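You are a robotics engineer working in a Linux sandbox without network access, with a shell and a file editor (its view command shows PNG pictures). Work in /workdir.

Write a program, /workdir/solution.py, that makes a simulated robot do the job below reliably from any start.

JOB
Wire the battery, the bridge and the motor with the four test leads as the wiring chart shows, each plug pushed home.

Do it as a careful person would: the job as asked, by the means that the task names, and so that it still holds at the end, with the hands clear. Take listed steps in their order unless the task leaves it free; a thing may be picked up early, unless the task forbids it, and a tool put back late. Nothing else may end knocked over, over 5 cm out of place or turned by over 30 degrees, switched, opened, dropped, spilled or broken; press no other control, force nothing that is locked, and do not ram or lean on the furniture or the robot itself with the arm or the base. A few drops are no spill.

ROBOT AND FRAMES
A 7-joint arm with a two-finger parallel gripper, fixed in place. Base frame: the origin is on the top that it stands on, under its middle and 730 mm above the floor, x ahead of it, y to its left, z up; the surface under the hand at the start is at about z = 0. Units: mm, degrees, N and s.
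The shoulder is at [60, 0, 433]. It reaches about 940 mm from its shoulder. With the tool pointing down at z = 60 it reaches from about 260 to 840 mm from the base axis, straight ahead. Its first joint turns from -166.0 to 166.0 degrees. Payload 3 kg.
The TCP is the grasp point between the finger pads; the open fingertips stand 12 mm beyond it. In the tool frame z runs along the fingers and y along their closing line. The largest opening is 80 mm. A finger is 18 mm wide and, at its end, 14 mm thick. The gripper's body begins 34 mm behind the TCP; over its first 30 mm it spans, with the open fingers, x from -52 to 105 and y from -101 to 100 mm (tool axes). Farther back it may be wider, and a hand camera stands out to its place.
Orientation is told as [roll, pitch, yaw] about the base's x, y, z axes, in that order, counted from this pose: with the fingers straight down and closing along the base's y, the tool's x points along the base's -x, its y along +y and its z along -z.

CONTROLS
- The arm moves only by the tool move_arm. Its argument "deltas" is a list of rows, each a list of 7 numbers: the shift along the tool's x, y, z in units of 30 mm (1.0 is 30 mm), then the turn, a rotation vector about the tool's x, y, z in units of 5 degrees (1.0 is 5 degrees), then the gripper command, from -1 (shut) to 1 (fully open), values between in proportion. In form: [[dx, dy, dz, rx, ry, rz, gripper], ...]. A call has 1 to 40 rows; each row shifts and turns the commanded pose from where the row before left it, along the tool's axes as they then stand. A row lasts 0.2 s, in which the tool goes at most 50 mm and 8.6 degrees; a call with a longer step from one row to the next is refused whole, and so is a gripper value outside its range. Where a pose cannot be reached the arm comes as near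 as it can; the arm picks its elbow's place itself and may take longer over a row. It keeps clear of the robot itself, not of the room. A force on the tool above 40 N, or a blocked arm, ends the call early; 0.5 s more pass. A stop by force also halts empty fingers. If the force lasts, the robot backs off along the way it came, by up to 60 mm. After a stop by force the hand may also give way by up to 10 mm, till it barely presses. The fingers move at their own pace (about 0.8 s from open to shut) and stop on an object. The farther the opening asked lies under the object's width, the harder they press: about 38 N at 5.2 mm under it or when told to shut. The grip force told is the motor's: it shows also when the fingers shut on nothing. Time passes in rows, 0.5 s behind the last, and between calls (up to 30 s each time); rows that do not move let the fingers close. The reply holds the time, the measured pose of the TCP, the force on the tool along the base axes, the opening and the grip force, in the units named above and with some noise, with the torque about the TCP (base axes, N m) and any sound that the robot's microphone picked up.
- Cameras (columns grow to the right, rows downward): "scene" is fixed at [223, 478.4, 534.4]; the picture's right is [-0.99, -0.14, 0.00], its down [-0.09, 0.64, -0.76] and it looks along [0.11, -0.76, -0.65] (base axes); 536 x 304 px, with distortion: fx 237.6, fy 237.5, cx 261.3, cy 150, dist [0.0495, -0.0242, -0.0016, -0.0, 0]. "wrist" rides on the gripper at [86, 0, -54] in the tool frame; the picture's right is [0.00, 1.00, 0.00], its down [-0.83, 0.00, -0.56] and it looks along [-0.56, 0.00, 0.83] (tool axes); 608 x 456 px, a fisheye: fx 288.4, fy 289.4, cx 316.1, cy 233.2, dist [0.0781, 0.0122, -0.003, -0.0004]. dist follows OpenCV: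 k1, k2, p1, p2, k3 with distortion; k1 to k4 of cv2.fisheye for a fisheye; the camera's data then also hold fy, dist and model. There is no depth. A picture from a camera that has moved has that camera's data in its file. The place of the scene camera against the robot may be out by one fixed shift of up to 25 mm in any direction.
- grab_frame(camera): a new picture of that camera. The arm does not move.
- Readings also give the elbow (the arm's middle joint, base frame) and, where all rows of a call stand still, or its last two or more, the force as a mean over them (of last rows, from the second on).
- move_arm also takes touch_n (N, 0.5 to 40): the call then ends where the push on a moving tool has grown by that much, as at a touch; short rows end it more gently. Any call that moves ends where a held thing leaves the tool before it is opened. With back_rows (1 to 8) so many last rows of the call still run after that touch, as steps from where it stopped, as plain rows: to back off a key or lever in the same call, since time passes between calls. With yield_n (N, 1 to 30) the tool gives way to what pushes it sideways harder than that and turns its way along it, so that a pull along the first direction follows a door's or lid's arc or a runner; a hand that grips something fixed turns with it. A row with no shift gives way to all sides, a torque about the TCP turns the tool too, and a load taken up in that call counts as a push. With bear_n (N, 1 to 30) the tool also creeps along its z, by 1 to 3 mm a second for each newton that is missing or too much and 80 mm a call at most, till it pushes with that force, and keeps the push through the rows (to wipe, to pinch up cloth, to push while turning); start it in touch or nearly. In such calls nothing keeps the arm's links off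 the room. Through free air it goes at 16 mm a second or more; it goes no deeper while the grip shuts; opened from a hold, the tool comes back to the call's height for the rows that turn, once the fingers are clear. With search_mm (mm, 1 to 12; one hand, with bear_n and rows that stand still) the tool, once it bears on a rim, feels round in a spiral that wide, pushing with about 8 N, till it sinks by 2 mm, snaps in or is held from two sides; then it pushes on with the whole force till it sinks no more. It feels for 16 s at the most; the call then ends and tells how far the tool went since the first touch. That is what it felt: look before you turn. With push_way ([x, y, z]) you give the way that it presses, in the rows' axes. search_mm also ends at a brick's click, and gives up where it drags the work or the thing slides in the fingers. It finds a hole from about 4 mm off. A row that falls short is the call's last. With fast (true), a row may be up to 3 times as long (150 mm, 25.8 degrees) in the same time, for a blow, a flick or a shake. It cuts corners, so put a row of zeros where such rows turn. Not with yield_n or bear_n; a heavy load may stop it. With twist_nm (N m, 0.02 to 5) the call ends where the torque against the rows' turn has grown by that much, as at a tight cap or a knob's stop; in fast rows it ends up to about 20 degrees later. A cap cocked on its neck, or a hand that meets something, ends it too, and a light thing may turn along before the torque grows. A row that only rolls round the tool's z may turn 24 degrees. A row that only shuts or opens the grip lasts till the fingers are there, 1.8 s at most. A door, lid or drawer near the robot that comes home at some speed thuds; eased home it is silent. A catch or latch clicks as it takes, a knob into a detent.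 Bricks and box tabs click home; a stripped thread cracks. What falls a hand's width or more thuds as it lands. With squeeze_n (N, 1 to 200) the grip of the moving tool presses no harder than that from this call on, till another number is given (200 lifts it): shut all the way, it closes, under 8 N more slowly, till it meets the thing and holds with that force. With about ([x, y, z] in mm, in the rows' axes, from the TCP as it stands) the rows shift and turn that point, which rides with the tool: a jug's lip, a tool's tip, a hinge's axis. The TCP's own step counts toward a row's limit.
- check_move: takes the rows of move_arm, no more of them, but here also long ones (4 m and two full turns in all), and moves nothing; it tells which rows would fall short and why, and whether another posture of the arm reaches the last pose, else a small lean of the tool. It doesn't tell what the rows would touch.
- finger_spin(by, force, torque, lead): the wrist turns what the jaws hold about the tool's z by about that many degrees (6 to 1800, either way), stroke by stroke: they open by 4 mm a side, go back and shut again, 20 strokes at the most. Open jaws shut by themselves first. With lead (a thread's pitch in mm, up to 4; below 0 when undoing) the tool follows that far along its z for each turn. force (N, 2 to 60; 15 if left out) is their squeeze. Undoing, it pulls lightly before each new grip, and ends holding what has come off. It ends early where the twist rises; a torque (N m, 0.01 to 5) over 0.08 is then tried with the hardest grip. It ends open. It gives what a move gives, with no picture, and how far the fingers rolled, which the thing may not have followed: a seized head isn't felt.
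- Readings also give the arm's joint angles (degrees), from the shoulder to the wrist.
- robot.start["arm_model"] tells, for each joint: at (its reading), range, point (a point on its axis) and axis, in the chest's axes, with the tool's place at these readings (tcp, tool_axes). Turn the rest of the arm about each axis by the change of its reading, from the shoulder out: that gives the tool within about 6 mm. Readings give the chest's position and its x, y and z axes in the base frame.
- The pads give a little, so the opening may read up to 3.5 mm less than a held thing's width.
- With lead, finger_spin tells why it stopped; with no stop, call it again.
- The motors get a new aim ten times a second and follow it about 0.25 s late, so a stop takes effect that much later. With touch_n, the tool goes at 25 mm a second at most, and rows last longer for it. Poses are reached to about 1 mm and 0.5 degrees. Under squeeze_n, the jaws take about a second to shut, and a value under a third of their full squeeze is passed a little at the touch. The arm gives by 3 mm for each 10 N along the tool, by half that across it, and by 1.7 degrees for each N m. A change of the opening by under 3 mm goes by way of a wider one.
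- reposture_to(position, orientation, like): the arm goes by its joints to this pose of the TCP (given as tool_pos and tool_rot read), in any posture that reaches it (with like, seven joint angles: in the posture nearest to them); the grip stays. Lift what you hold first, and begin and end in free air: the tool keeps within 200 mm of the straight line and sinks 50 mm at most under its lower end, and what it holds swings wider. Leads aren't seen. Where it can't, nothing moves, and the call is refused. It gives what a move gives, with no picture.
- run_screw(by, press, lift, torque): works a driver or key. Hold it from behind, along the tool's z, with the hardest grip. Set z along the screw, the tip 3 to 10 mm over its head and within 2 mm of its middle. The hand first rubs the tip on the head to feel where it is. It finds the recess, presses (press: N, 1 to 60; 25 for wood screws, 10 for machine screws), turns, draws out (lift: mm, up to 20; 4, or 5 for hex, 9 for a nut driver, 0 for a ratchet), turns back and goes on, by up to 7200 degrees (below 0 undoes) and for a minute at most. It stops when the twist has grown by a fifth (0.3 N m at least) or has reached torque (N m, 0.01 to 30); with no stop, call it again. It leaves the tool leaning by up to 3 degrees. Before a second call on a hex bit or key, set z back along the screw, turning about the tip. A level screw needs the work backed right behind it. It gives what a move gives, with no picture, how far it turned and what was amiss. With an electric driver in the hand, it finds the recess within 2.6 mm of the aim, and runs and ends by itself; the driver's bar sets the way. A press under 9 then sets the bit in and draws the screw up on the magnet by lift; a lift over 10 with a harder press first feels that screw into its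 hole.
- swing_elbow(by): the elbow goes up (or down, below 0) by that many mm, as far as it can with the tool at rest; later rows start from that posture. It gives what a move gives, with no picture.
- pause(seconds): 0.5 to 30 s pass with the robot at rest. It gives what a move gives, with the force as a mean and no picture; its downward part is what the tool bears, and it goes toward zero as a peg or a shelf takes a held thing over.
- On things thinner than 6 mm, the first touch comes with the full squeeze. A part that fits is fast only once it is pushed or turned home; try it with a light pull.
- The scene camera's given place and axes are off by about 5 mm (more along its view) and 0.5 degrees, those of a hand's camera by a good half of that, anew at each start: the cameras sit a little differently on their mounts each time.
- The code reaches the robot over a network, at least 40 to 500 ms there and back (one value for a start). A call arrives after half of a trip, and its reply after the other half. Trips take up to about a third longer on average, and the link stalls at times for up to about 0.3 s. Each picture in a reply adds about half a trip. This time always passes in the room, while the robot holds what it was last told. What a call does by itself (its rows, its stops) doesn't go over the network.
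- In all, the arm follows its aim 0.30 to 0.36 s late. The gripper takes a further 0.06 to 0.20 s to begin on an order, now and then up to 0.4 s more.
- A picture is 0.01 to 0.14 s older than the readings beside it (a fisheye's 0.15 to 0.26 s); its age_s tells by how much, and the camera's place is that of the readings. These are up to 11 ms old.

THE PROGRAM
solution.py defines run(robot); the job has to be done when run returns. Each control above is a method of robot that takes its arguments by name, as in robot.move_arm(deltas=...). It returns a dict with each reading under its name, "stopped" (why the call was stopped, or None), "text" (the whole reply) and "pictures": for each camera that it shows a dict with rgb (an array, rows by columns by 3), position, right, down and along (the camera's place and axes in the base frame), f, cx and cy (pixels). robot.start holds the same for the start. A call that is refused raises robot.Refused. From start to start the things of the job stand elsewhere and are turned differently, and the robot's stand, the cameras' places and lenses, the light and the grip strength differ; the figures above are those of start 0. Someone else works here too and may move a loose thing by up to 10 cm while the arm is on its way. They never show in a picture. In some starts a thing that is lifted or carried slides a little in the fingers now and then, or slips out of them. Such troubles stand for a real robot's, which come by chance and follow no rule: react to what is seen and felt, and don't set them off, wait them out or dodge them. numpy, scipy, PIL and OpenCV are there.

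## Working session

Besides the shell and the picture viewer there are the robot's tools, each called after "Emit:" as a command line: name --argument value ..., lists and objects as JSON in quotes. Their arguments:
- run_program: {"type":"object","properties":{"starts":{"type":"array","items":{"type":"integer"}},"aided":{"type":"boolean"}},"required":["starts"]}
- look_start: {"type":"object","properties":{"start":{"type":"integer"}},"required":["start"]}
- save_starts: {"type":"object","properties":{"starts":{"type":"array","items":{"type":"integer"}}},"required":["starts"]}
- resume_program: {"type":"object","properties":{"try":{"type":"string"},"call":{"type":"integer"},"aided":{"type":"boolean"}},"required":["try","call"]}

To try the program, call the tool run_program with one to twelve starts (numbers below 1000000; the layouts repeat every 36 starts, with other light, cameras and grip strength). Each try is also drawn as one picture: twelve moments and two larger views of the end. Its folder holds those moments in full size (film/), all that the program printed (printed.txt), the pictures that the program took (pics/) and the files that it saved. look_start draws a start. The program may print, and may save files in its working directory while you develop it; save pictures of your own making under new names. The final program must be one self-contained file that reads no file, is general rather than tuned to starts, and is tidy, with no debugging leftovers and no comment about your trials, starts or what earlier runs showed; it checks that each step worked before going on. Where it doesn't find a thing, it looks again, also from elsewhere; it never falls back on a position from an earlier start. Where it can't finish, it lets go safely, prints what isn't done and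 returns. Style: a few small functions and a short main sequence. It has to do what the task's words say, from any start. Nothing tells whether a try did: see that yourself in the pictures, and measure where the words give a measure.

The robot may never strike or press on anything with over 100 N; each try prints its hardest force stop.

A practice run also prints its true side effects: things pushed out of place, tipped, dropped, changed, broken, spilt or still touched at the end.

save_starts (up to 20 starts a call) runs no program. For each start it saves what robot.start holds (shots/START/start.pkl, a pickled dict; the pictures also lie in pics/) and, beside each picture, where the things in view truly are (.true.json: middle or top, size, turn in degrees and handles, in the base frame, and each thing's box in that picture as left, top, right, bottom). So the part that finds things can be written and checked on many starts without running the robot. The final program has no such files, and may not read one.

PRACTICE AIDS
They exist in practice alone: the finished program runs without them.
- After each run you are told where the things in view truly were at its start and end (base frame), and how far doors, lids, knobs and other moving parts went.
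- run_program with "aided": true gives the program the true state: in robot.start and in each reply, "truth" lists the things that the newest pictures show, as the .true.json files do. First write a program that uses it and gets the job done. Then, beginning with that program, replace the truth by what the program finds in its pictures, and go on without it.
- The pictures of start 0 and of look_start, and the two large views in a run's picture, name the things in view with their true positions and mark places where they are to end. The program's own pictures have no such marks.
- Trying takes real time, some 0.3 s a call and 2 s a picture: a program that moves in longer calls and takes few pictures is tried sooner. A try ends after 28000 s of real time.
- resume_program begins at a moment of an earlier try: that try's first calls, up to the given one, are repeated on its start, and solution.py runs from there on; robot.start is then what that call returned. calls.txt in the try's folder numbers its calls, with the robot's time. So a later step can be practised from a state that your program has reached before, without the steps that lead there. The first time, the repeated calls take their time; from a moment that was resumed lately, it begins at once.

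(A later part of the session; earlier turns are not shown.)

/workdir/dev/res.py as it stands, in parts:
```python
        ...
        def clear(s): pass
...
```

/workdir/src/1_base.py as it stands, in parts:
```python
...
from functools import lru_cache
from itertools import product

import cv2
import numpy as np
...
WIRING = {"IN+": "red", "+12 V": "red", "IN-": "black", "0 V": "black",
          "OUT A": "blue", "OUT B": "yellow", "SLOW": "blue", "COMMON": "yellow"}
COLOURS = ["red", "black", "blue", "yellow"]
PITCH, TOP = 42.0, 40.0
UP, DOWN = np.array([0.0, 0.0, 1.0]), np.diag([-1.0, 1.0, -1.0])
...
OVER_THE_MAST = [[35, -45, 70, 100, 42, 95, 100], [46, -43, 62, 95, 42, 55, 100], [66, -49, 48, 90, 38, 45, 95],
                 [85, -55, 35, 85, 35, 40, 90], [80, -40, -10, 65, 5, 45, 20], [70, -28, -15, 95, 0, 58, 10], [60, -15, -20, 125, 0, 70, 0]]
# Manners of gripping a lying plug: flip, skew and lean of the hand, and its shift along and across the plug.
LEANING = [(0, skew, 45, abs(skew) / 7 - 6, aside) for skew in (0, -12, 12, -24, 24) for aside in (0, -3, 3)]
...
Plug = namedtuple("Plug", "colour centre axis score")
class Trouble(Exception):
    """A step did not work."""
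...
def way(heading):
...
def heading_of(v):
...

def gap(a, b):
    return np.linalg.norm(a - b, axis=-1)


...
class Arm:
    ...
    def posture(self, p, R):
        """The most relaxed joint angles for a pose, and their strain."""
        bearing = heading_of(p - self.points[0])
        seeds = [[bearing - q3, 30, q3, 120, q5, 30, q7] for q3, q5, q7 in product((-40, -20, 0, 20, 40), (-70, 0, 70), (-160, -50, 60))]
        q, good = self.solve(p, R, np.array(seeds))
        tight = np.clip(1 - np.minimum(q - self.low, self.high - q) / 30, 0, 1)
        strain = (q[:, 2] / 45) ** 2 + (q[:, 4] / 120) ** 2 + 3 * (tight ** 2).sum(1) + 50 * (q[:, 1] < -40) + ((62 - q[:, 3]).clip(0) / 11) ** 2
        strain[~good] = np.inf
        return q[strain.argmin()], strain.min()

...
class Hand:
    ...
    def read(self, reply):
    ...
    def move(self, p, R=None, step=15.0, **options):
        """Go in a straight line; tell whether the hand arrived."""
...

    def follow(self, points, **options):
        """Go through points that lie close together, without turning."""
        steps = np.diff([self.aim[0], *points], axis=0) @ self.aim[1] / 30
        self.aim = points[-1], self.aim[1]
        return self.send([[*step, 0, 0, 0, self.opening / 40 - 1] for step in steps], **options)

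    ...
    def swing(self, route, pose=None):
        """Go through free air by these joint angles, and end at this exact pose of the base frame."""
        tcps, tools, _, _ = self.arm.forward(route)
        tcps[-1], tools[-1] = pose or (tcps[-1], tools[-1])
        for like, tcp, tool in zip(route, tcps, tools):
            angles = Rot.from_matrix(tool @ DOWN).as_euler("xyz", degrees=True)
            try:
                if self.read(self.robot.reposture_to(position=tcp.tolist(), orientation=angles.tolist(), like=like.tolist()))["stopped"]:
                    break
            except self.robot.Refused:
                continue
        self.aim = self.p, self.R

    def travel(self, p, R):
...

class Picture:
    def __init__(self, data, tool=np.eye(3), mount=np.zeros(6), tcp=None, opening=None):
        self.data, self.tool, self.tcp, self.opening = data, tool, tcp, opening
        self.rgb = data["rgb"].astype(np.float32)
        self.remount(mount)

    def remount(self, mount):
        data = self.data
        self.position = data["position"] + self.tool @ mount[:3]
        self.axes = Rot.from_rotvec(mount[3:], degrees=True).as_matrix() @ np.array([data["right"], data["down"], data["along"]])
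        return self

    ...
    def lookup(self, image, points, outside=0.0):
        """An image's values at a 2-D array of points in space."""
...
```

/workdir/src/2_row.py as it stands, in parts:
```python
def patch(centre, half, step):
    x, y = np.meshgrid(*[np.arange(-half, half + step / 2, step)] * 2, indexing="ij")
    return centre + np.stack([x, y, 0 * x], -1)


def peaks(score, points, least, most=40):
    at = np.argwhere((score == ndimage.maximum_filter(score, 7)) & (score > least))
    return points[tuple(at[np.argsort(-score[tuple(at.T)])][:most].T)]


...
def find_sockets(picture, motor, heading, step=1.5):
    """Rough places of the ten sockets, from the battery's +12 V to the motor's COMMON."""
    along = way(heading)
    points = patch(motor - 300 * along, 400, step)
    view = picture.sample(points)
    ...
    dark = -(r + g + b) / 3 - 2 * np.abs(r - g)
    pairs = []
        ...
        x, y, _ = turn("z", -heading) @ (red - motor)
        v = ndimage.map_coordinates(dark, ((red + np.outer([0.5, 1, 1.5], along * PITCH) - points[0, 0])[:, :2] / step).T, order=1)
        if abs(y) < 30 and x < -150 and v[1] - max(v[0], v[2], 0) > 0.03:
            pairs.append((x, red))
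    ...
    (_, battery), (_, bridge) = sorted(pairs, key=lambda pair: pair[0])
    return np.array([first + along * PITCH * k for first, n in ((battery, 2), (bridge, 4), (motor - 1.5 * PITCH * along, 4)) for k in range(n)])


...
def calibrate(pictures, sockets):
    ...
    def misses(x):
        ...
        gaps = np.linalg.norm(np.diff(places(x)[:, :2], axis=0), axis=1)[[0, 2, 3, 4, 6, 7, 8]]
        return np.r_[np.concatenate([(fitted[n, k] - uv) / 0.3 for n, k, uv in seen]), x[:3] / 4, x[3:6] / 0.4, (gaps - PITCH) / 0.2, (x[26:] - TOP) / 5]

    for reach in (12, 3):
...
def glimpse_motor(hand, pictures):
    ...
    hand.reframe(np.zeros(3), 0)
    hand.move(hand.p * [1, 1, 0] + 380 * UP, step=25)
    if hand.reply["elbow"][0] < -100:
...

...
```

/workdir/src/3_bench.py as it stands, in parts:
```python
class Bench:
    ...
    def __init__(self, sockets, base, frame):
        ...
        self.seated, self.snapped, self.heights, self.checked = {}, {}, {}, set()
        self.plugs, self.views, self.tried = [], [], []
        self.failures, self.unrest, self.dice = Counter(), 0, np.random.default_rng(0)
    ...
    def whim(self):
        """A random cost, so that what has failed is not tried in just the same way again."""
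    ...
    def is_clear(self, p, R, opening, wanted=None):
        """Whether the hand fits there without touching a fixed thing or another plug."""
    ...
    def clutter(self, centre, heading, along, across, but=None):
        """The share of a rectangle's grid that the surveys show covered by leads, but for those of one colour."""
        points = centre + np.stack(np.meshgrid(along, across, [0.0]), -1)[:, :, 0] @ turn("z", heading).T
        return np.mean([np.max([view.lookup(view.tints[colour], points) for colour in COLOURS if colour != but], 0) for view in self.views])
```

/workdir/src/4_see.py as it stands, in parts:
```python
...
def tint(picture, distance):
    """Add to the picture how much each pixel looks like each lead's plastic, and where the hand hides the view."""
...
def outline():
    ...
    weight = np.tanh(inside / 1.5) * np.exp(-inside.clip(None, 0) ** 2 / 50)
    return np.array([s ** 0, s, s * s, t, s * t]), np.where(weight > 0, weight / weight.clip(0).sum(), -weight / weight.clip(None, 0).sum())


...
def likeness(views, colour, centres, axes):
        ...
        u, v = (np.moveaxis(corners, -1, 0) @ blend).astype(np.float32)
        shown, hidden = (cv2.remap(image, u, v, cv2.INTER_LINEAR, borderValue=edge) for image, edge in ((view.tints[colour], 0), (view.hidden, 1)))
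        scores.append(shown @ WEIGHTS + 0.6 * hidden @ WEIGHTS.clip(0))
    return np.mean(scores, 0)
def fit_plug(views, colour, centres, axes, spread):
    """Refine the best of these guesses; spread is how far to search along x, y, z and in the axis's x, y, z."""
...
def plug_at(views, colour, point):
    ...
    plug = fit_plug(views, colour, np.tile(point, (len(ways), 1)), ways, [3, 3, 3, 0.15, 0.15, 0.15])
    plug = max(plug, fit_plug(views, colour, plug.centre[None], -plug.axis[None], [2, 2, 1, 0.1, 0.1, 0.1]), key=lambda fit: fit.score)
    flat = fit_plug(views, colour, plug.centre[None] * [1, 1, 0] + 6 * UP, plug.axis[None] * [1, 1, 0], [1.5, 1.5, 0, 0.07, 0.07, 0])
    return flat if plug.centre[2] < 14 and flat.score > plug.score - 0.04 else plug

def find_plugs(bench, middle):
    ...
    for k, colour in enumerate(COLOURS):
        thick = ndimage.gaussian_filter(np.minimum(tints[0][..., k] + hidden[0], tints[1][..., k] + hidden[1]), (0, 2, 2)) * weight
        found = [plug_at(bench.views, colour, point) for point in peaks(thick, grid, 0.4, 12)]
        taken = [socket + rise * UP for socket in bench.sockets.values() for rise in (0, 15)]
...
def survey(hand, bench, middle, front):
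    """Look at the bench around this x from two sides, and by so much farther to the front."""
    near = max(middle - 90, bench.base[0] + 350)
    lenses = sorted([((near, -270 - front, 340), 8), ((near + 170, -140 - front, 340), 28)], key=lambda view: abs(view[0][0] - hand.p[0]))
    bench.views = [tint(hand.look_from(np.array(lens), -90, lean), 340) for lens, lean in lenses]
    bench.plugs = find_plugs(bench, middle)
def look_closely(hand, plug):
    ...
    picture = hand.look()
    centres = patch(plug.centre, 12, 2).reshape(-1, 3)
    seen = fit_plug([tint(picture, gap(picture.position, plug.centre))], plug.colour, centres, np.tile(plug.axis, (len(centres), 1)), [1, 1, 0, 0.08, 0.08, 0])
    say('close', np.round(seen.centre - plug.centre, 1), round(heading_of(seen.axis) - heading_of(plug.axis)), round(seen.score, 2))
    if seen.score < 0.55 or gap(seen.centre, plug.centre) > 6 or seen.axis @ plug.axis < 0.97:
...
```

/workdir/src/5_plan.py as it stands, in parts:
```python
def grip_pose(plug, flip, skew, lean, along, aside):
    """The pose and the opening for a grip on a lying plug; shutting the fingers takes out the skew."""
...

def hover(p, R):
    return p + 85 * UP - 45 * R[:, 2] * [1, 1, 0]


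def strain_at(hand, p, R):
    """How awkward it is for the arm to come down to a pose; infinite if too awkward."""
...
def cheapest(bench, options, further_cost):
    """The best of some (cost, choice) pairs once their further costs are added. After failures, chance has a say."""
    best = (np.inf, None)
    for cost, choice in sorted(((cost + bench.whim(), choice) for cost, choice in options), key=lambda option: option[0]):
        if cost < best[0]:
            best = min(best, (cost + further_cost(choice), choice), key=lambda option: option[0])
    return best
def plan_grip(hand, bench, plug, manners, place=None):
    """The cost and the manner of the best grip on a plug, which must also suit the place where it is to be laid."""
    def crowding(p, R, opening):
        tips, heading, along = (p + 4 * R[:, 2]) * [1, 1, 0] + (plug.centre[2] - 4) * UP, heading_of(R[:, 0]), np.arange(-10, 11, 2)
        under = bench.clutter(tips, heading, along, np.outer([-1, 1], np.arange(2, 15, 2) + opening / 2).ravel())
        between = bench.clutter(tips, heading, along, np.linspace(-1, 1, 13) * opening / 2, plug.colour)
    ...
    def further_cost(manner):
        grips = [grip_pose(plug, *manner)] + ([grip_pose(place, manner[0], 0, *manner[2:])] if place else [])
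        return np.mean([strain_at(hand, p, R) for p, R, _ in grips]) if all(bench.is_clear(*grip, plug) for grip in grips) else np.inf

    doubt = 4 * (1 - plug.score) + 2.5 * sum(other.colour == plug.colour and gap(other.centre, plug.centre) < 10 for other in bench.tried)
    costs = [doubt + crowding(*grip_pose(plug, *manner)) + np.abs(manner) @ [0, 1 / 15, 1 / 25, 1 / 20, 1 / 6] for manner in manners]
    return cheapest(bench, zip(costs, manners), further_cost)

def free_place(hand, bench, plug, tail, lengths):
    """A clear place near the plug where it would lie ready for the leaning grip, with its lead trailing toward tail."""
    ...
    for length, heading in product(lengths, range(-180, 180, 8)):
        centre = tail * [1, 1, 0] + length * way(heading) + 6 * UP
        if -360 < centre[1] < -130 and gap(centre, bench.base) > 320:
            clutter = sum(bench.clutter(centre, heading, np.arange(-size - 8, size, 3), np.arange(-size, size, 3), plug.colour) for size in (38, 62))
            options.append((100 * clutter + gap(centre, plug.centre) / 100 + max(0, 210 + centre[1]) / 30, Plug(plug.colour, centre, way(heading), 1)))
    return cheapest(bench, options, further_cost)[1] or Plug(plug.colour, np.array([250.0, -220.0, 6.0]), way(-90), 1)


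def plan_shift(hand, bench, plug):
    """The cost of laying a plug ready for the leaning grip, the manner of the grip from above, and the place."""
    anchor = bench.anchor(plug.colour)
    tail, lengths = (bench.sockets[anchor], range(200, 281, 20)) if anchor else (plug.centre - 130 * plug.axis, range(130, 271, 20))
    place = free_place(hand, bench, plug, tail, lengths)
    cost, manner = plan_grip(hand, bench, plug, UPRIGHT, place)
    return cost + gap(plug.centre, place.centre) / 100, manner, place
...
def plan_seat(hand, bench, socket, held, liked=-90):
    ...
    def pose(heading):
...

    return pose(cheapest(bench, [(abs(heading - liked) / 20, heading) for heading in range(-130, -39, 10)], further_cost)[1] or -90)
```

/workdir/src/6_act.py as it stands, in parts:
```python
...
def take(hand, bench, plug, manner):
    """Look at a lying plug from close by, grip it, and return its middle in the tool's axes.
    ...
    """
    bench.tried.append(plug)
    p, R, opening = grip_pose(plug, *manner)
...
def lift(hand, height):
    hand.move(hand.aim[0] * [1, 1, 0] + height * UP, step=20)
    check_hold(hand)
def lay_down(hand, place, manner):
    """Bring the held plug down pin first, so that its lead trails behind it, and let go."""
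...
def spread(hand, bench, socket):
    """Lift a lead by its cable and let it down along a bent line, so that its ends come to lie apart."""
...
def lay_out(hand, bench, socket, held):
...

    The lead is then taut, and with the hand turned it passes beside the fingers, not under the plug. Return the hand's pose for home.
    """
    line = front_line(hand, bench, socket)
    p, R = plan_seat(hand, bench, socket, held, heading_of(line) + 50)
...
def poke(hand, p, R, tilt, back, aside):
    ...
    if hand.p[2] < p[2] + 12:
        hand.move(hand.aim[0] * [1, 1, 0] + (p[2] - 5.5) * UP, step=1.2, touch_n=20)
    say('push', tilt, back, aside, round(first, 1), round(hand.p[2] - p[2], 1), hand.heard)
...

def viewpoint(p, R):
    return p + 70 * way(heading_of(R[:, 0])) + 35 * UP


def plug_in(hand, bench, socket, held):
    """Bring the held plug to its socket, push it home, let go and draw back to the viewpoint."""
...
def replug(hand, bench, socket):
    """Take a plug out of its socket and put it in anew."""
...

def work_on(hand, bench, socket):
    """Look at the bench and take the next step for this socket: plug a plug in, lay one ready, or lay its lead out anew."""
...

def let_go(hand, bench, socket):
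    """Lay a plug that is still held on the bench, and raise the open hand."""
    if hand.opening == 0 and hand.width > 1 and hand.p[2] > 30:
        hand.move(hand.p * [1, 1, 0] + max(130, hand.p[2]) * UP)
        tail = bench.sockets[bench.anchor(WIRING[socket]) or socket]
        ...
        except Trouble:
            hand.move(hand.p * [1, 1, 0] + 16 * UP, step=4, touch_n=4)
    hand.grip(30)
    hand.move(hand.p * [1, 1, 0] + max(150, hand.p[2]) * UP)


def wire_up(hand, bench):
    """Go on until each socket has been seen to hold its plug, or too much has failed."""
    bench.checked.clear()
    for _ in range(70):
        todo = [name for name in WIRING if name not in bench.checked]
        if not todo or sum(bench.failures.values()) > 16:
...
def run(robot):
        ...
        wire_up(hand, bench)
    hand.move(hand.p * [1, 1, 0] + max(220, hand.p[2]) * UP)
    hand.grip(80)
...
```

```bash
cd /workdir; cp -r src src_v1; python - <<'E'
def sub(f,a,b):
    f='src/'+f; s=open(f).read(); assert s.count(a)==1,(f,a,s.count(a)); open(f,'w').write(s.replace(a,b))
f='1_base.py'
sub(f,'''                 [85, -55, 35, 85, 35, 40, 90], [80, -40, -10, 65, 5, 45, 20], [70, -28, -15, 95, 0, 58, 10], [60, -15, -20, 125, 0, 70, 0]]''',
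'''                 [85, -55, 35, 85, 35, 40, 90], [80, -40, -10, 65, 5, 45, 20], [70, -28, -15, 95, 0, 58, 10],
                 [60, -15, -20, 125, 0, 70, 0]]''')
sub(f,'''        seeds = [[bearing - q3, 30, q3, 120, q5, 30, q7] for q3, q5, q7 in product((-40, -20, 0, 20, 40), (-70, 0, 70), (-160, -50, 60))]''',
'''        seeds = [[bearing - q3, 30, q3, 120, q5, 30, q7]
                 for q3, q5, q7 in product((-40, -20, 0, 20, 40), (-70, 0, 70), (-160, -50, 60))]''')
sub(f,'''        strain = (q[:, 2] / 45) ** 2 + (q[:, 4] / 120) ** 2 + 3 * (tight ** 2).sum(1) + 50 * (q[:, 1] < -40) + ((62 - q[:, 3]).clip(0) / 11) ** 2''',
'''        twisted, stretched = (q[:, 2] / 45) ** 2 + (q[:, 4] / 120) ** 2, ((62 - q[:, 3]).clip(0) / 11) ** 2
        strain = twisted + stretched + 3 * (tight ** 2).sum(1) + 50 * (q[:, 1] < -40)''')
sub(f,'''            try:
                if self.read(self.robot.reposture_to(position=tcp.tolist(), orientation=angles.tolist(), like=like.tolist()))["stopped"]:
                    break
            except self.robot.Refused:
                continue
''','''            with suppress(self.robot.Refused):
                reply = self.robot.reposture_to(position=tcp.tolist(), orientation=angles.tolist(), like=like.tolist())
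                if self.read(reply)["stopped"]:
                    break
''')
sub(f,'''class Picture:
''','''class Picture:
    """A camera's picture; mount is the correction of the camera's place and axes."""

''')
sub(f,'''def patch(centre, half, step):
''','''def patch(centre, half, step):
    """A level square grid of points."""
''')
sub(f,'''def peaks(score, points, least, most=40):
''','''def peaks(score, points, least, most=40):
    """The points where the score has its highest local maxima."""
''')
f='2_row.py'
sub(f,'''        v = ndimage.map_coordinates(dark, ((red + np.outer([0.5, 1, 1.5], along * PITCH) - points[0, 0])[:, :2] / step).T, order=1)
''','''        beside = red + np.outer([0.5, 1, 1.5], along * PITCH)
        v = ndimage.map_coordinates(dark, ((beside - points[0, 0])[:, :2] / step).T, order=1)
''')
sub(f,'''    return np.array([first + along * PITCH * k for first, n in ((battery, 2), (bridge, 4), (motor - 1.5 * PITCH * along, 4)) for k in range(n)])
''','''    groups = (battery, 2), (bridge, 4), (motor - 1.5 * PITCH * along, 4)
    return np.array([first + along * PITCH * k for first, n in groups for k in range(n)])
''')
sub(f,'''        return np.r_[np.concatenate([(fitted[n, k] - uv) / 0.3 for n, k, uv in seen]), x[:3] / 4, x[3:6] / 0.4, (gaps - PITCH) / 0.2, (x[26:] - TOP) / 5]
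''','''        pixels = np.ravel([fitted[n, k] - uv for n, k, uv in seen])
        return np.r_[pixels / 0.3, x[:3] / 4, x[3:6] / 0.4, (gaps - PITCH) / 0.2, (x[26:] - TOP) / 5]
''')
f='3_bench.py'
sub(f,'''        return np.mean([np.max([view.lookup(view.tints[colour], points) for colour in COLOURS if colour != but], 0) for view in self.views])
''','''        others = [colour for colour in COLOURS if colour != but]
        return np.mean([np.max([view.lookup(view.tints[colour], points) for colour in others], 0) for view in self.views])
''')
f='4_see.py'
sub(f,'''    return np.array([s ** 0, s, s * s, t, s * t]), np.where(weight > 0, weight / weight.clip(0).sum(), -weight / weight.clip(None, 0).sum())
''','''    weight /= np.where(weight > 0, weight.clip(0).sum(), -weight.clip(None, 0).sum())
    return np.array([s ** 0, s, s * s, t, s * t]), weight
''')
sub(f,'''        shown, hidden = (cv2.remap(image, u, v, cv2.INTER_LINEAR, borderValue=edge) for image, edge in ((view.tints[colour], 0), (view.hidden, 1)))
''','''        shown = cv2.remap(view.tints[colour], u, v, cv2.INTER_LINEAR, borderValue=0)
        hidden = cv2.remap(view.hidden, u, v, cv2.INTER_LINEAR, borderValue=1)
''')
sub(f,'''    plug = max(plug, fit_plug(views, colour, plug.centre[None], -plug.axis[None], [2, 2, 1, 0.1, 0.1, 0.1]), key=lambda fit: fit.score)
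    flat = fit_plug(views, colour, plug.centre[None] * [1, 1, 0] + 6 * UP, plug.axis[None] * [1, 1, 0], [1.5, 1.5, 0, 0.07, 0.07, 0])
''','''    turned = fit_plug(views, colour, plug.centre[None], -plug.axis[None], [2, 2, 1, 0.1, 0.1, 0.1])
    plug = max(plug, turned, key=lambda fit: fit.score)
    flat = fit_plug(views, colour, at_height(plug.centre, 6)[None], at_height(plug.axis, 0)[None], [1.5, 1.5, 0, 0.07, 0.07, 0])
''')
sub(f,'''        thick = ndimage.gaussian_filter(np.minimum(tints[0][..., k] + hidden[0], tints[1][..., k] + hidden[1]), (0, 2, 2)) * weight
''','''        agreed = np.minimum(tints[0][..., k] + hidden[0], tints[1][..., k] + hidden[1])
        thick = ndimage.gaussian_filter(agreed, (0, 2, 2)) * weight
''')
sub(f,'''    lenses = sorted([((near, -270 - front, 340), 8), ((near + 170, -140 - front, 340), 28)], key=lambda view: abs(view[0][0] - hand.p[0]))
''','''    lenses = [((near, -270 - front, 340), 8), ((near + 170, -140 - front, 340), 28)]
    lenses.sort(key=lambda view: abs(view[0][0] - hand.p[0]))
''')
sub(f,'''    centres = patch(plug.centre, 12, 2).reshape(-1, 3)
    seen = fit_plug([tint(picture, gap(picture.position, plug.centre))], plug.colour, centres, np.tile(plug.axis, (len(centres), 1)), [1, 1, 0, 0.08, 0.08, 0])
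''','''    views, centres = [tint(picture, gap(picture.position, plug.centre))], patch(plug.centre, 12, 2).reshape(-1, 3)
    seen = fit_plug(views, plug.colour, centres, np.tile(plug.axis, (len(centres), 1)), [1, 1, 0, 0.08, 0.08, 0])
''')
sub('1_base.py','''def gap(a, b):''','''def at_height(p, z):
    return np.array([p[0], p[1], z], float)


def gap(a, b):''')
f='5_plan.py'
sub(f,'''        tips, heading, along = (p + 4 * R[:, 2]) * [1, 1, 0] + (plug.centre[2] - 4) * UP, heading_of(R[:, 0]), np.arange(-10, 11, 2)
''','''        tips, heading, along = at_height(p + 4 * R[:, 2], plug.centre[2] - 4), heading_of(R[:, 0]), np.arange(-10, 11, 2)
''')
sub(f,'''        return np.mean([strain_at(hand, p, R) for p, R, _ in grips]) if all(bench.is_clear(*grip, plug) for grip in grips) else np.inf
''','''        clear = all(bench.is_clear(*grip, plug) for grip in grips)
        return np.mean([strain_at(hand, p, R) for p, R, _ in grips]) if clear else np.inf
''')
sub(f,'''    doubt = 4 * (1 - plug.score) + 2.5 * sum(other.colour == plug.colour and gap(other.centre, plug.centre) < 10 for other in bench.tried)
    costs = [doubt + crowding(*grip_pose(plug, *manner)) + np.abs(manner) @ [0, 1 / 15, 1 / 25, 1 / 20, 1 / 6] for manner in manners]
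''','''    attempts = sum(other.colour == plug.colour and gap(other.centre, plug.centre) < 10 for other in bench.gripped)
    costs = 4 * (1 - plug.score) + 2.5 * attempts + np.abs(manners) @ [0, 1 / 15, 1 / 25, 1 / 20, 1 / 6]
    costs += [crowding(*grip_pose(plug, *manner)) for manner in manners]
''')
sub('3_bench.py','self.views, self.tried =','self.views, self.gripped =')
sub('6_act.py','bench.tried.append','bench.gripped.append')
sub(f,'''        centre = tail * [1, 1, 0] + length * way(heading) + 6 * UP
''','''        centre = at_height(tail, 6) + length * way(heading)
''')
sub(f,'''            clutter = sum(bench.clutter(centre, heading, np.arange(-size - 8, size, 3), np.arange(-size, size, 3), plug.colour) for size in (38, 62))
            options.append((100 * clutter + gap(centre, plug.centre) / 100 + max(0, 210 + centre[1]) / 30, Plug(plug.colour, centre, way(heading), 1)))
''','''            clutter = sum(bench.clutter(centre, heading, np.arange(-size - 8, size, 3), np.arange(-size, size, 3), plug.colour)
                          for size in (38, 62))
            cost = 100 * clutter + gap(centre, plug.centre) / 100 + max(0, 210 + centre[1]) / 30
            options.append((cost, Plug(plug.colour, centre, way(heading), 1)))
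''')
sub(f,'''    return cheapest(bench, options, further_cost)[1] or Plug(plug.colour, np.array([250.0, -220.0, 6.0]), way(-90), 1)
''','''    before_the_bridge = Plug(plug.colour, at_height(bench.sockets["OUT A"], 6) + 220 * way(-90), way(-90), 1)
    return cheapest(bench, options, further_cost)[1] or before_the_bridge
''')
sub(f,'''    tail, lengths = (bench.sockets[anchor], range(200, 281, 20)) if anchor else (plug.centre - 130 * plug.axis, range(130, 271, 20))
    place = free_place(hand, bench, plug, tail, lengths)
''','''    if anchor:
        place = free_place(hand, bench, plug, bench.sockets[anchor], range(200, 281, 20))
    else:
        place = free_place(hand, bench, plug, plug.centre - 130 * plug.axis, range(130, 271, 20))
''')
sub(f,'''    return pose(cheapest(bench, [(abs(heading - liked) / 20, heading) for heading in range(-130, -39, 10)], further_cost)[1] or -90)
''','''    options = [(abs(heading - liked) / 20, heading) for heading in range(-130, -39, 10)]
    return pose(cheapest(bench, options, further_cost)[1] or -90)
''')
sub(f,'''def hover(p, R):
''','''def hover(p, R):
    """The place above a pose from which the hand comes down to it."""
''')
f='6_act.py'
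sub(f,'''    The lead is then taut, and with the hand turned it passes beside the fingers, not under the plug. Return the hand's pose for home.
''','''    The lead is then taut, and with the hand turned it passes beside the fingers, not under the plug.
    Return the hand's pose for home.
''')
sub(f,'''def viewpoint(p, R):
''','''def viewpoint(p, R):
    """The place from which the hand camera sees a seated plug from the side."""
''')
s=open('src/'+f).read(); a=s.index('def work_on'); b=s.index('def let_go')
s=s[:a]+'''def loose_plugs(hand, bench, socket):
    """Look for the loose plugs that suit a socket; after failures from other places, and with other demands on the match."""
    colour, failures = WIRING[socket], bench.failures[socket]
    middle = (170 if colour in ("red", "black") else 330) + 60 * (bench.whim() - bench.whim())
    survey(hand, bench, middle, 50 if bench.anchor(colour) and failures % 2 == 0 else 0)
    say('plugs', *[f"{t.colour[:3]}{np.round(t.centre).astype(int)}{heading_of(t.axis):.0f}/{t.score:.2f}" for t in bench.plugs])
    return [plug for plug in bench.plugs if plug.colour == colour and plug.score > (0.55, 0.65, 0.8)[failures % 3]]


def work_on(hand, bench, socket):
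    """Take the next step for this socket: plug a plug in, lay one ready, or lay its lead out anew."""
    plugs = loose_plugs(hand, bench, socket)
    flat = [plug for plug in plugs if plug.centre[2] < 8.5 and abs(plug.axis[2]) < 0.12]
    grips = [(*plan_grip(hand, bench, plug, LEANING), plug) for plug in flat]
    cost, manner, plug = min(grips, key=itemgetter(0), default=(np.inf, None, None))
    if cost < 8:
        say('pick', plug.centre.round(), round(heading_of(plug.axis)), manner[1], manner[4], round(cost, 1))
        return plug_in(hand, bench, socket, take(hand, bench, plug, manner))
    shifts = [(*plan_shift(hand, bench, plug), plug) for plug in plugs]
    cost, manner, place, plug = min(shifts, key=itemgetter(0), default=(np.inf, None, None, None))
    if cost < 14:
        say('shift', np.round(plug.centre), round(heading_of(plug.axis)), '->', place.centre.round(), round(heading_of(place.axis)), manner, round(cost, 1))
        take(hand, bench, plug, manner)
        lift(hand, 90)
        return lay_down(hand, place, manner)
    if not bench.failures[socket]:
        raise Trouble(f"no loose {WIRING[socket]} plug was found within reach")
    say('rescue')
    anchor = bench.anchor(WIRING[socket])
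    return replug(hand, bench, anchor) if anchor else spread(hand, bench, socket)


'''+s[b:]
open('src/'+f,'w').write(s)
sub('1_base.py','from itertools import product\n','from itertools import product\nfrom operator import itemgetter\n')
sub('5_plan.py','options), key=lambda option: option[0]):','options), key=itemgetter(0)):')
sub('5_plan.py','choice), key=lambda option: option[0])','choice), key=itemgetter(0))')
sub(f,'hand.move(hand.aim[0] * [1, 1, 0] + height * UP, step=20)','hand.move(at_height(hand.aim[0], height), step=20)')
sub(f,'hand.move(hand.aim[0] * [1, 1, 0] + (p[2] - 5.5) * UP,','hand.move(at_height(hand.aim[0], p[2] - 5.5),')
sub(f,'hand.move(hand.p * [1, 1, 0] + max(130, hand.p[2]) * UP)','hand.rise(130)')
sub(f,'hand.move(hand.p * [1, 1, 0] + max(150, hand.p[2]) * UP)','hand.rise(150)')
sub(f,'hand.move(hand.p * [1, 1, 0] + max(220, hand.p[2]) * UP)','hand.rise(220)')
sub(f,'hand.move(hand.p * [1, 1, 0] + 16 * UP, step=4, touch_n=4)','hand.move(at_height(hand.p, 16), step=4, touch_n=4)')
sub('2_row.py','hand.move(hand.p * [1, 1, 0] + 380 * UP, step=25)','hand.move(at_height(hand.p, 380), step=25)')
sub('1_base.py','''    def follow(self''','''    def rise(self, height):
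        self.move(at_height(self.p, max(height, self.p[2])))

    def follow(self''')
sub(f,'''    wire_up(hand, bench)
    if len(bench.checked) == len(WIRING):
''','''    wire_up(hand, bench)
    if len(bench.checked) == len(WIRING):
        # Later leads may have tugged at earlier ones, so every plug is inspected once more.
        bench.checked.clear()
''')
sub(f,'''    bench.checked.clear()
    for _ in range(70):''','''    for _ in range(70):''')
E
python dev/final.py; awk 'length>130' solution.py; sed -n '/^def check_hold/,$p' solution.py | sed -n '150,400p'
```

```text
unused {'__init__', '_', 'run'}
undefined set()
973 lines; longest 163 over 130: 23
        v = ndimage.map_coordinates(dark, ((red + np.outer([0.5, 1, 1.5], along * PITCH) - points[0, 0])[:, :2] / step).T, order=1)
    return np.array([first + along * PITCH * k for first, n in ((battery, 2), (bridge, 4), (motor - 1.5 * PITCH * along, 4)) for k in range(n)])
        return np.r_[np.concatenate([(fitted[n, k] - uv) / 0.3 for n, k, uv in seen]), x[:3] / 4, x[3:6] / 0.4, (gaps - PITCH) / 0.2, (x[26:] - TOP) / 5]
        return np.mean([np.max([view.lookup(view.tints[colour], points) for colour in COLOURS if colour != but], 0) for view in self.views])
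    return np.array([s ** 0, s, s * s, t, s * t]), np.where(weight > 0, weight / weight.clip(0).sum(), -weight / weight.clip(None, 0).sum())
        shown, hidden = (cv2.remap(image, u, v, cv2.INTER_LINEAR, borderValue=edge) for image, edge in ((view.tints[colour], 0), (view.hidden, 1)))
    plug = max(plug, fit_plug(views, colour, plug.centre[None], -plug.axis[None], [2, 2, 1, 0.1, 0.1, 0.1]), key=lambda fit: fit.score)
    flat = fit_plug(views, colour, plug.centre[None] * [1, 1, 0] + 6 * UP, plug.axis[None] * [1, 1, 0], [1.5, 1.5, 0, 0.07, 0.07, 0])
        thick = ndimage.gaussian_filter(np.minimum(tints[0][..., k] + hidden[0], tints[1][..., k] + hidden[1]), (0, 2, 2)) * weight
    lenses = sorted([((near, -270 - front, 340), 8), ((near + 170, -140 - front, 340), 28)], key=lambda view: abs(view[0][0] - hand.p[0]))
    seen = fit_plug([tint(picture, gap(picture.position, plug.centre))], plug.colour, centres, np.tile(plug.axis, (len(centres), 1)), [1, 1, 0, 0.08, 0.08, 0])
        tips, heading, along = (p + 4 * R[:, 2]) * [1, 1, 0] + (plug.centre[2] - 4) * UP, heading_of(R[:, 0]), np.arange(-10, 11, 2)
        return np.mean([strain_at(hand, p, R) for p, R, _ in grips]) if all(bench.is_clear(*grip, plug) for grip in grips) else np.inf
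    doubt = 4 * (1 - plug.score) + 2.5 * sum(other.colour == plug.colour and gap(other.centre, plug.centre) < 10 for other in bench.tried)
    costs = [doubt + crowding(*grip_pose(plug, *manner)) + np.abs(manner) @ [0, 1 / 15, 1 / 25, 1 / 20, 1 / 6] for manner in manners]
            clutter = sum(bench.clutter(centre, heading, np.arange(-size - 8, size, 3), np.arange(-size, size, 3), plug.colour) for size in (38, 62))
            options.append((100 * clutter + gap(centre, plug.centre) / 100 + max(0, 210 + centre[1]) / 30, Plug(plug.colour, centre, way(heading), 1)))
    tail, lengths = (bench.sockets[anchor], range(200, 281, 20)) if anchor else (plug.centre - 130 * plug.axis, range(130, 271, 20))
    return pose(cheapest(bench, [(abs(heading - liked) / 20, heading) for heading in range(-130, -39, 10)], further_cost)[1] or -90)
    The lead is then taut, and with the hand turned it passes beside the fingers, not under the plug. Return the hand's pose for home.
    survey(hand, bench, (170 if colour in ("red", "black") else 330) + 60 * (bench.whim() - bench.whim()), 50 if anchor and bench.failures[socket] % 2 == 0 else 0)
    cost, manner, plug, *_ = min([nothing] + [(*plan_grip(hand, bench, plug, LEANING), plug) for plug in flat], key=lambda plan: plan[0])
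    cost, manner, place, plug = min([nothing] + [(*plan_shift(hand, bench, plug), plug) for plug in plugs], key=lambda plan: plan[0])
    p, R = (carry if bench.anchor(WIRING[socket]) else lay_out)(hand, bench, socket, held)
    for n, aim in enumerate(POKES):
        if n % 4 == 0:
            home = brush(hand, p, R, -70 + 30 * n + 100 * bench.whim())
        if poke(hand, home, R, *aim):
            break
    else:
        raise Trouble("the plug did not go in")
    press_home(hand, home, R)
    hand.grip(22)
    bench.seated[socket], bench.snapped[socket] = (p, R), "snap" in hand.heard
    hand.move(viewpoint(p, R), R, step=8)


def revisit(hand, p, R):
    if gap(hand.p, viewpoint(p, R)) > 5:
        hand.travel(hover(viewpoint(p, R), R), R)
    hand.move(viewpoint(p, R), R)


def replug(hand, bench, socket):
    """Take a plug out of its socket and put it in anew."""
    bench.note_failure(socket)
    del bench.seated[socket]
    p, R = bench.seated[socket] = plan_seat(hand, bench, socket, HELD)
    bench.checked.discard(socket)
    revisit(hand, p, R)
    hand.grip(24)
    if not hand.move(p + UP, step=3, touch_n=8):
        hand.move(viewpoint(p, R), step=8)
        raise Trouble(f"the plug in {socket} cannot be reached")
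    hand.grip(0)
    if hand.width > 8:
        hand.move(p + 28 * UP, step=3)
        check_hold(hand)
    del bench.seated[socket]
    check_hold(hand)
    plug_in(hand, bench, socket, HELD)


def inspect(hand, bench, socket):
    """See that a plug stands as low as the others, in more views if in doubt. One that does not is put in anew.

    Where leads hide its shoulders, it is enough that it has snapped in and is still there.
    """
    p, R = bench.seated[socket]
    usual, margin = np.median([*bench.heights.values(), 0]), 1.2 + 1 / (1 + len(bench.heights))
    revisit(hand, p, R)
    heights = []
    for aside in (0, -18, 18, -36, 36):
        if aside:
            hand.move(viewpoint(p, R) + aside * R[:, 1], step=8)
        heights.append(plug_height(hand.look(), bench.sockets[socket], WIRING[socket]))
        likely = [h for h in heights if abs(h - usual) < 5]
        height = np.median(likely or [np.inf])
        if height < usual + margin - (aside == 0) * 0.4:
            break
    else:
        if len(likely) < 2 and bench.snapped[socket] and heights.count(np.inf) < 2:
            height = usual
    hand.move(hover(*hand.aim))
    if height < usual + margin:
        bench.heights[socket] = height
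        bench.checked.add(socket)
    else:
        replug(hand, bench, socket)


def work_on(hand, bench, socket):
    """Look at the bench and take the next step for this socket: plug a plug in, lay one ready, or lay its lead out anew."""
    colour, anchor = WIRING[socket], bench.anchor(WIRING[socket])
    survey(hand, bench, (170 if colour in ("red", "black") else 330) + 60 * (bench.whim() - bench.whim()), 50 if anchor and bench.failures[socket] % 2 == 0 else 0)
    plugs = [plug for plug in bench.plugs if plug.colour == colour and plug.score > (0.55, 0.65, 0.8)[bench.failures[socket] % 3]]
    nothing = (np.inf, None, None, None)
    flat = [plug for plug in plugs if plug.centre[2] < 8.5 and abs(plug.axis[2]) < 0.12]
    cost, manner, plug, *_ = min([nothing] + [(*plan_grip(hand, bench, plug, LEANING), plug) for plug in flat], key=lambda plan: plan[0])
    if cost < 8:
        return plug_in(hand, bench, socket, take(hand, bench, plug, manner))
    cost, manner, place, plug = min([nothing] + [(*plan_shift(hand, bench, plug), plug) for plug in plugs], key=lambda plan: plan[0])
    if cost < 14:
        take(hand, bench, plug, manner)
        lift(hand, 90)
        return lay_down(hand, place, manner)
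    if not bench.failures[socket]:
        raise Trouble(f"no loose {colour} plug was found within reach")
    return replug(hand, bench, anchor) if anchor else spread(hand, bench, socket)


def let_go(hand, bench, socket):
    """Lay a plug that is still held on the bench, and raise the open hand."""
    if hand.opening == 0 and hand.width > 1 and hand.p[2] > 30:
        hand.move(hand.p * [1, 1, 0] + max(130, hand.p[2]) * UP)
        tail = bench.sockets[bench.anchor(WIRING[socket]) or socket]
        try:
            lay_down(hand, free_place(hand, bench, Plug(WIRING[socket], hand.p, UP, 1), tail, range(200, 281, 20)), LEANING[0])
        except Trouble:
            hand.move(hand.p * [1, 1, 0] + 16 * UP, step=4, touch_n=4)
    hand.grip(30)
    hand.move(hand.p * [1, 1, 0] + max(150, hand.p[2]) * UP)


def wire_up(hand, bench):
    """Go on until each socket has been seen to hold its plug, or too much has failed."""
    bench.checked.clear()
    for _ in range(70):
        todo = [name for name in WIRING if name not in bench.checked]
        if not todo or sum(bench.failures.values()) > 16:
            return
        socket = min(todo, key=lambda name: bench.failures[name] // 5)
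        bench.unrest = min(bench.failures[socket], 2)
        try:
            (inspect if socket in bench.seated else work_on)(hand, bench, socket)
        except (Trouble, hand.robot.Refused):
            bench.note_failure(socket)
            let_go(hand, bench, socket)


def run(robot):
    hand = Hand(robot)
    bench = find_bench(hand)
    if bench is None:
        print("Not done: the sockets were not found, so no lead is plugged in.")
        return
    wire_up(hand, bench)
    if len(bench.checked) == len(WIRING):
        wire_up(hand, bench)
    hand.move(hand.p * [1, 1, 0] + max(220, hand.p[2]) * UP)
    hand.grip(80)
    for socket, colour in WIRING.items():
        if socket not in bench.checked:
            print(f"Not done: no {colour} plug was seen to be home in {socket}.")Traceback (most recent call last):
  File "<stdin>", line 28, in <module>
  File "<stdin>", line 2, in sub
AssertionError: ('src/1_base.py', 'def patch(centre, half, step):\n', 0)
```

```bash
cd /workdir; ls; ls src dev; wc -l solution.py dev/final_v1.py; diff solution.py dev/final_v1.py
```

```text
__pycache__
dev
pics
runs
shots
solution.py
src
src_v1
start0
dev:
a.png
act_v2.py
b.png
base.py
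body.py
body2.py
build.sh
c.py
cam.py
cases.pkl
cases3.pkl
chk.py
core.py
crop.py
dbg3.py
e1.py
e2.py
e3.py
ev.py
ev2.py
ev3.py
final.py
final_v1.py
force.py
inh.py
ins.py
ins2.py
kin.py
lay.pkl
lay.py
m2.py
mast.py
mk.py
mk3.py
mv.py
pin.py
pl.py
r2.py
r3.py
raw.py
rd.py
reach.py
res.py
s0.png
s1.png
s2.png
seat.py
sh.py
sh2.py
sheet.py
slip.py
sock.py
sv.py
t1.py
t2.py
tilt.py
top.py
top2.py
tp.py
tq.py
tr.py
tr.sh
trk.py
v15
w0.png
w1.png
wrap.py

src:
1_base.py
2_row.py
3_bench.py
4_see.py
5_plan.py
6_act.py
stub.py
  972 solution.py
  968 dev/final_v1.py
 1940 total
28,29c28
<                  [85, -55, 35, 85, 35, 40, 90], [80, -40, -10, 65, 5, 45, 20], [70, -28, -15, 95, 0, 58, 10],
<                  [60, -15, -20, 125, 0, 70, 0]]
---
>                  [85, -55, 35, 85, 35, 40, 90], [80, -40, -10, 65, 5, 45, 20], [70, -28, -15, 95, 0, 58, 10], [60, -15, -20, 125, 0, 70, 0]]
115,116c114
<         seeds = [[bearing - q3, 30, q3, 120, q5, 30, q7]
<                  for q3, q5, q7 in product((-40, -20, 0, 20, 40), (-70, 0, 70), (-160, -50, 60))]
---
>         seeds = [[bearing - q3, 30, q3, 120, q5, 30, q7] for q3, q5, q7 in product((-40, -20, 0, 20, 40), (-70, 0, 70), (-160, -50, 60))]
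119,120c117
<         twisted, stretched = (q[:, 2] / 45) ** 2 + (q[:, 4] / 120) ** 2, ((62 - q[:, 3]).clip(0) / 11) ** 2
<         strain = twisted + stretched + 3 * (tight ** 2).sum(1) + 50 * (q[:, 1] < -40)
---
>         strain = (q[:, 2] / 45) ** 2 + (q[:, 4] / 120) ** 2 + 3 * (tight ** 2).sum(1) + 50 * (q[:, 1] < -40) + ((62 - q[:, 3]).clip(0) / 11) ** 2
195,197c192,193
<             with suppress(self.robot.Refused):
<                 reply = self.robot.reposture_to(position=tcp.tolist(), orientation=angles.tolist(), like=like.tolist())
<                 if self.read(reply)["stopped"]:
---
>             try:
>                 if self.read(self.robot.reposture_to(position=tcp.tolist(), orientation=angles.tolist(), like=like.tolist()))["stopped"]:
198a195,196
>             except self.robot.Refused:
>                 continue
223,224d220
<     """A camera's picture; mount is the correction of the camera's place and axes."""
< 
```

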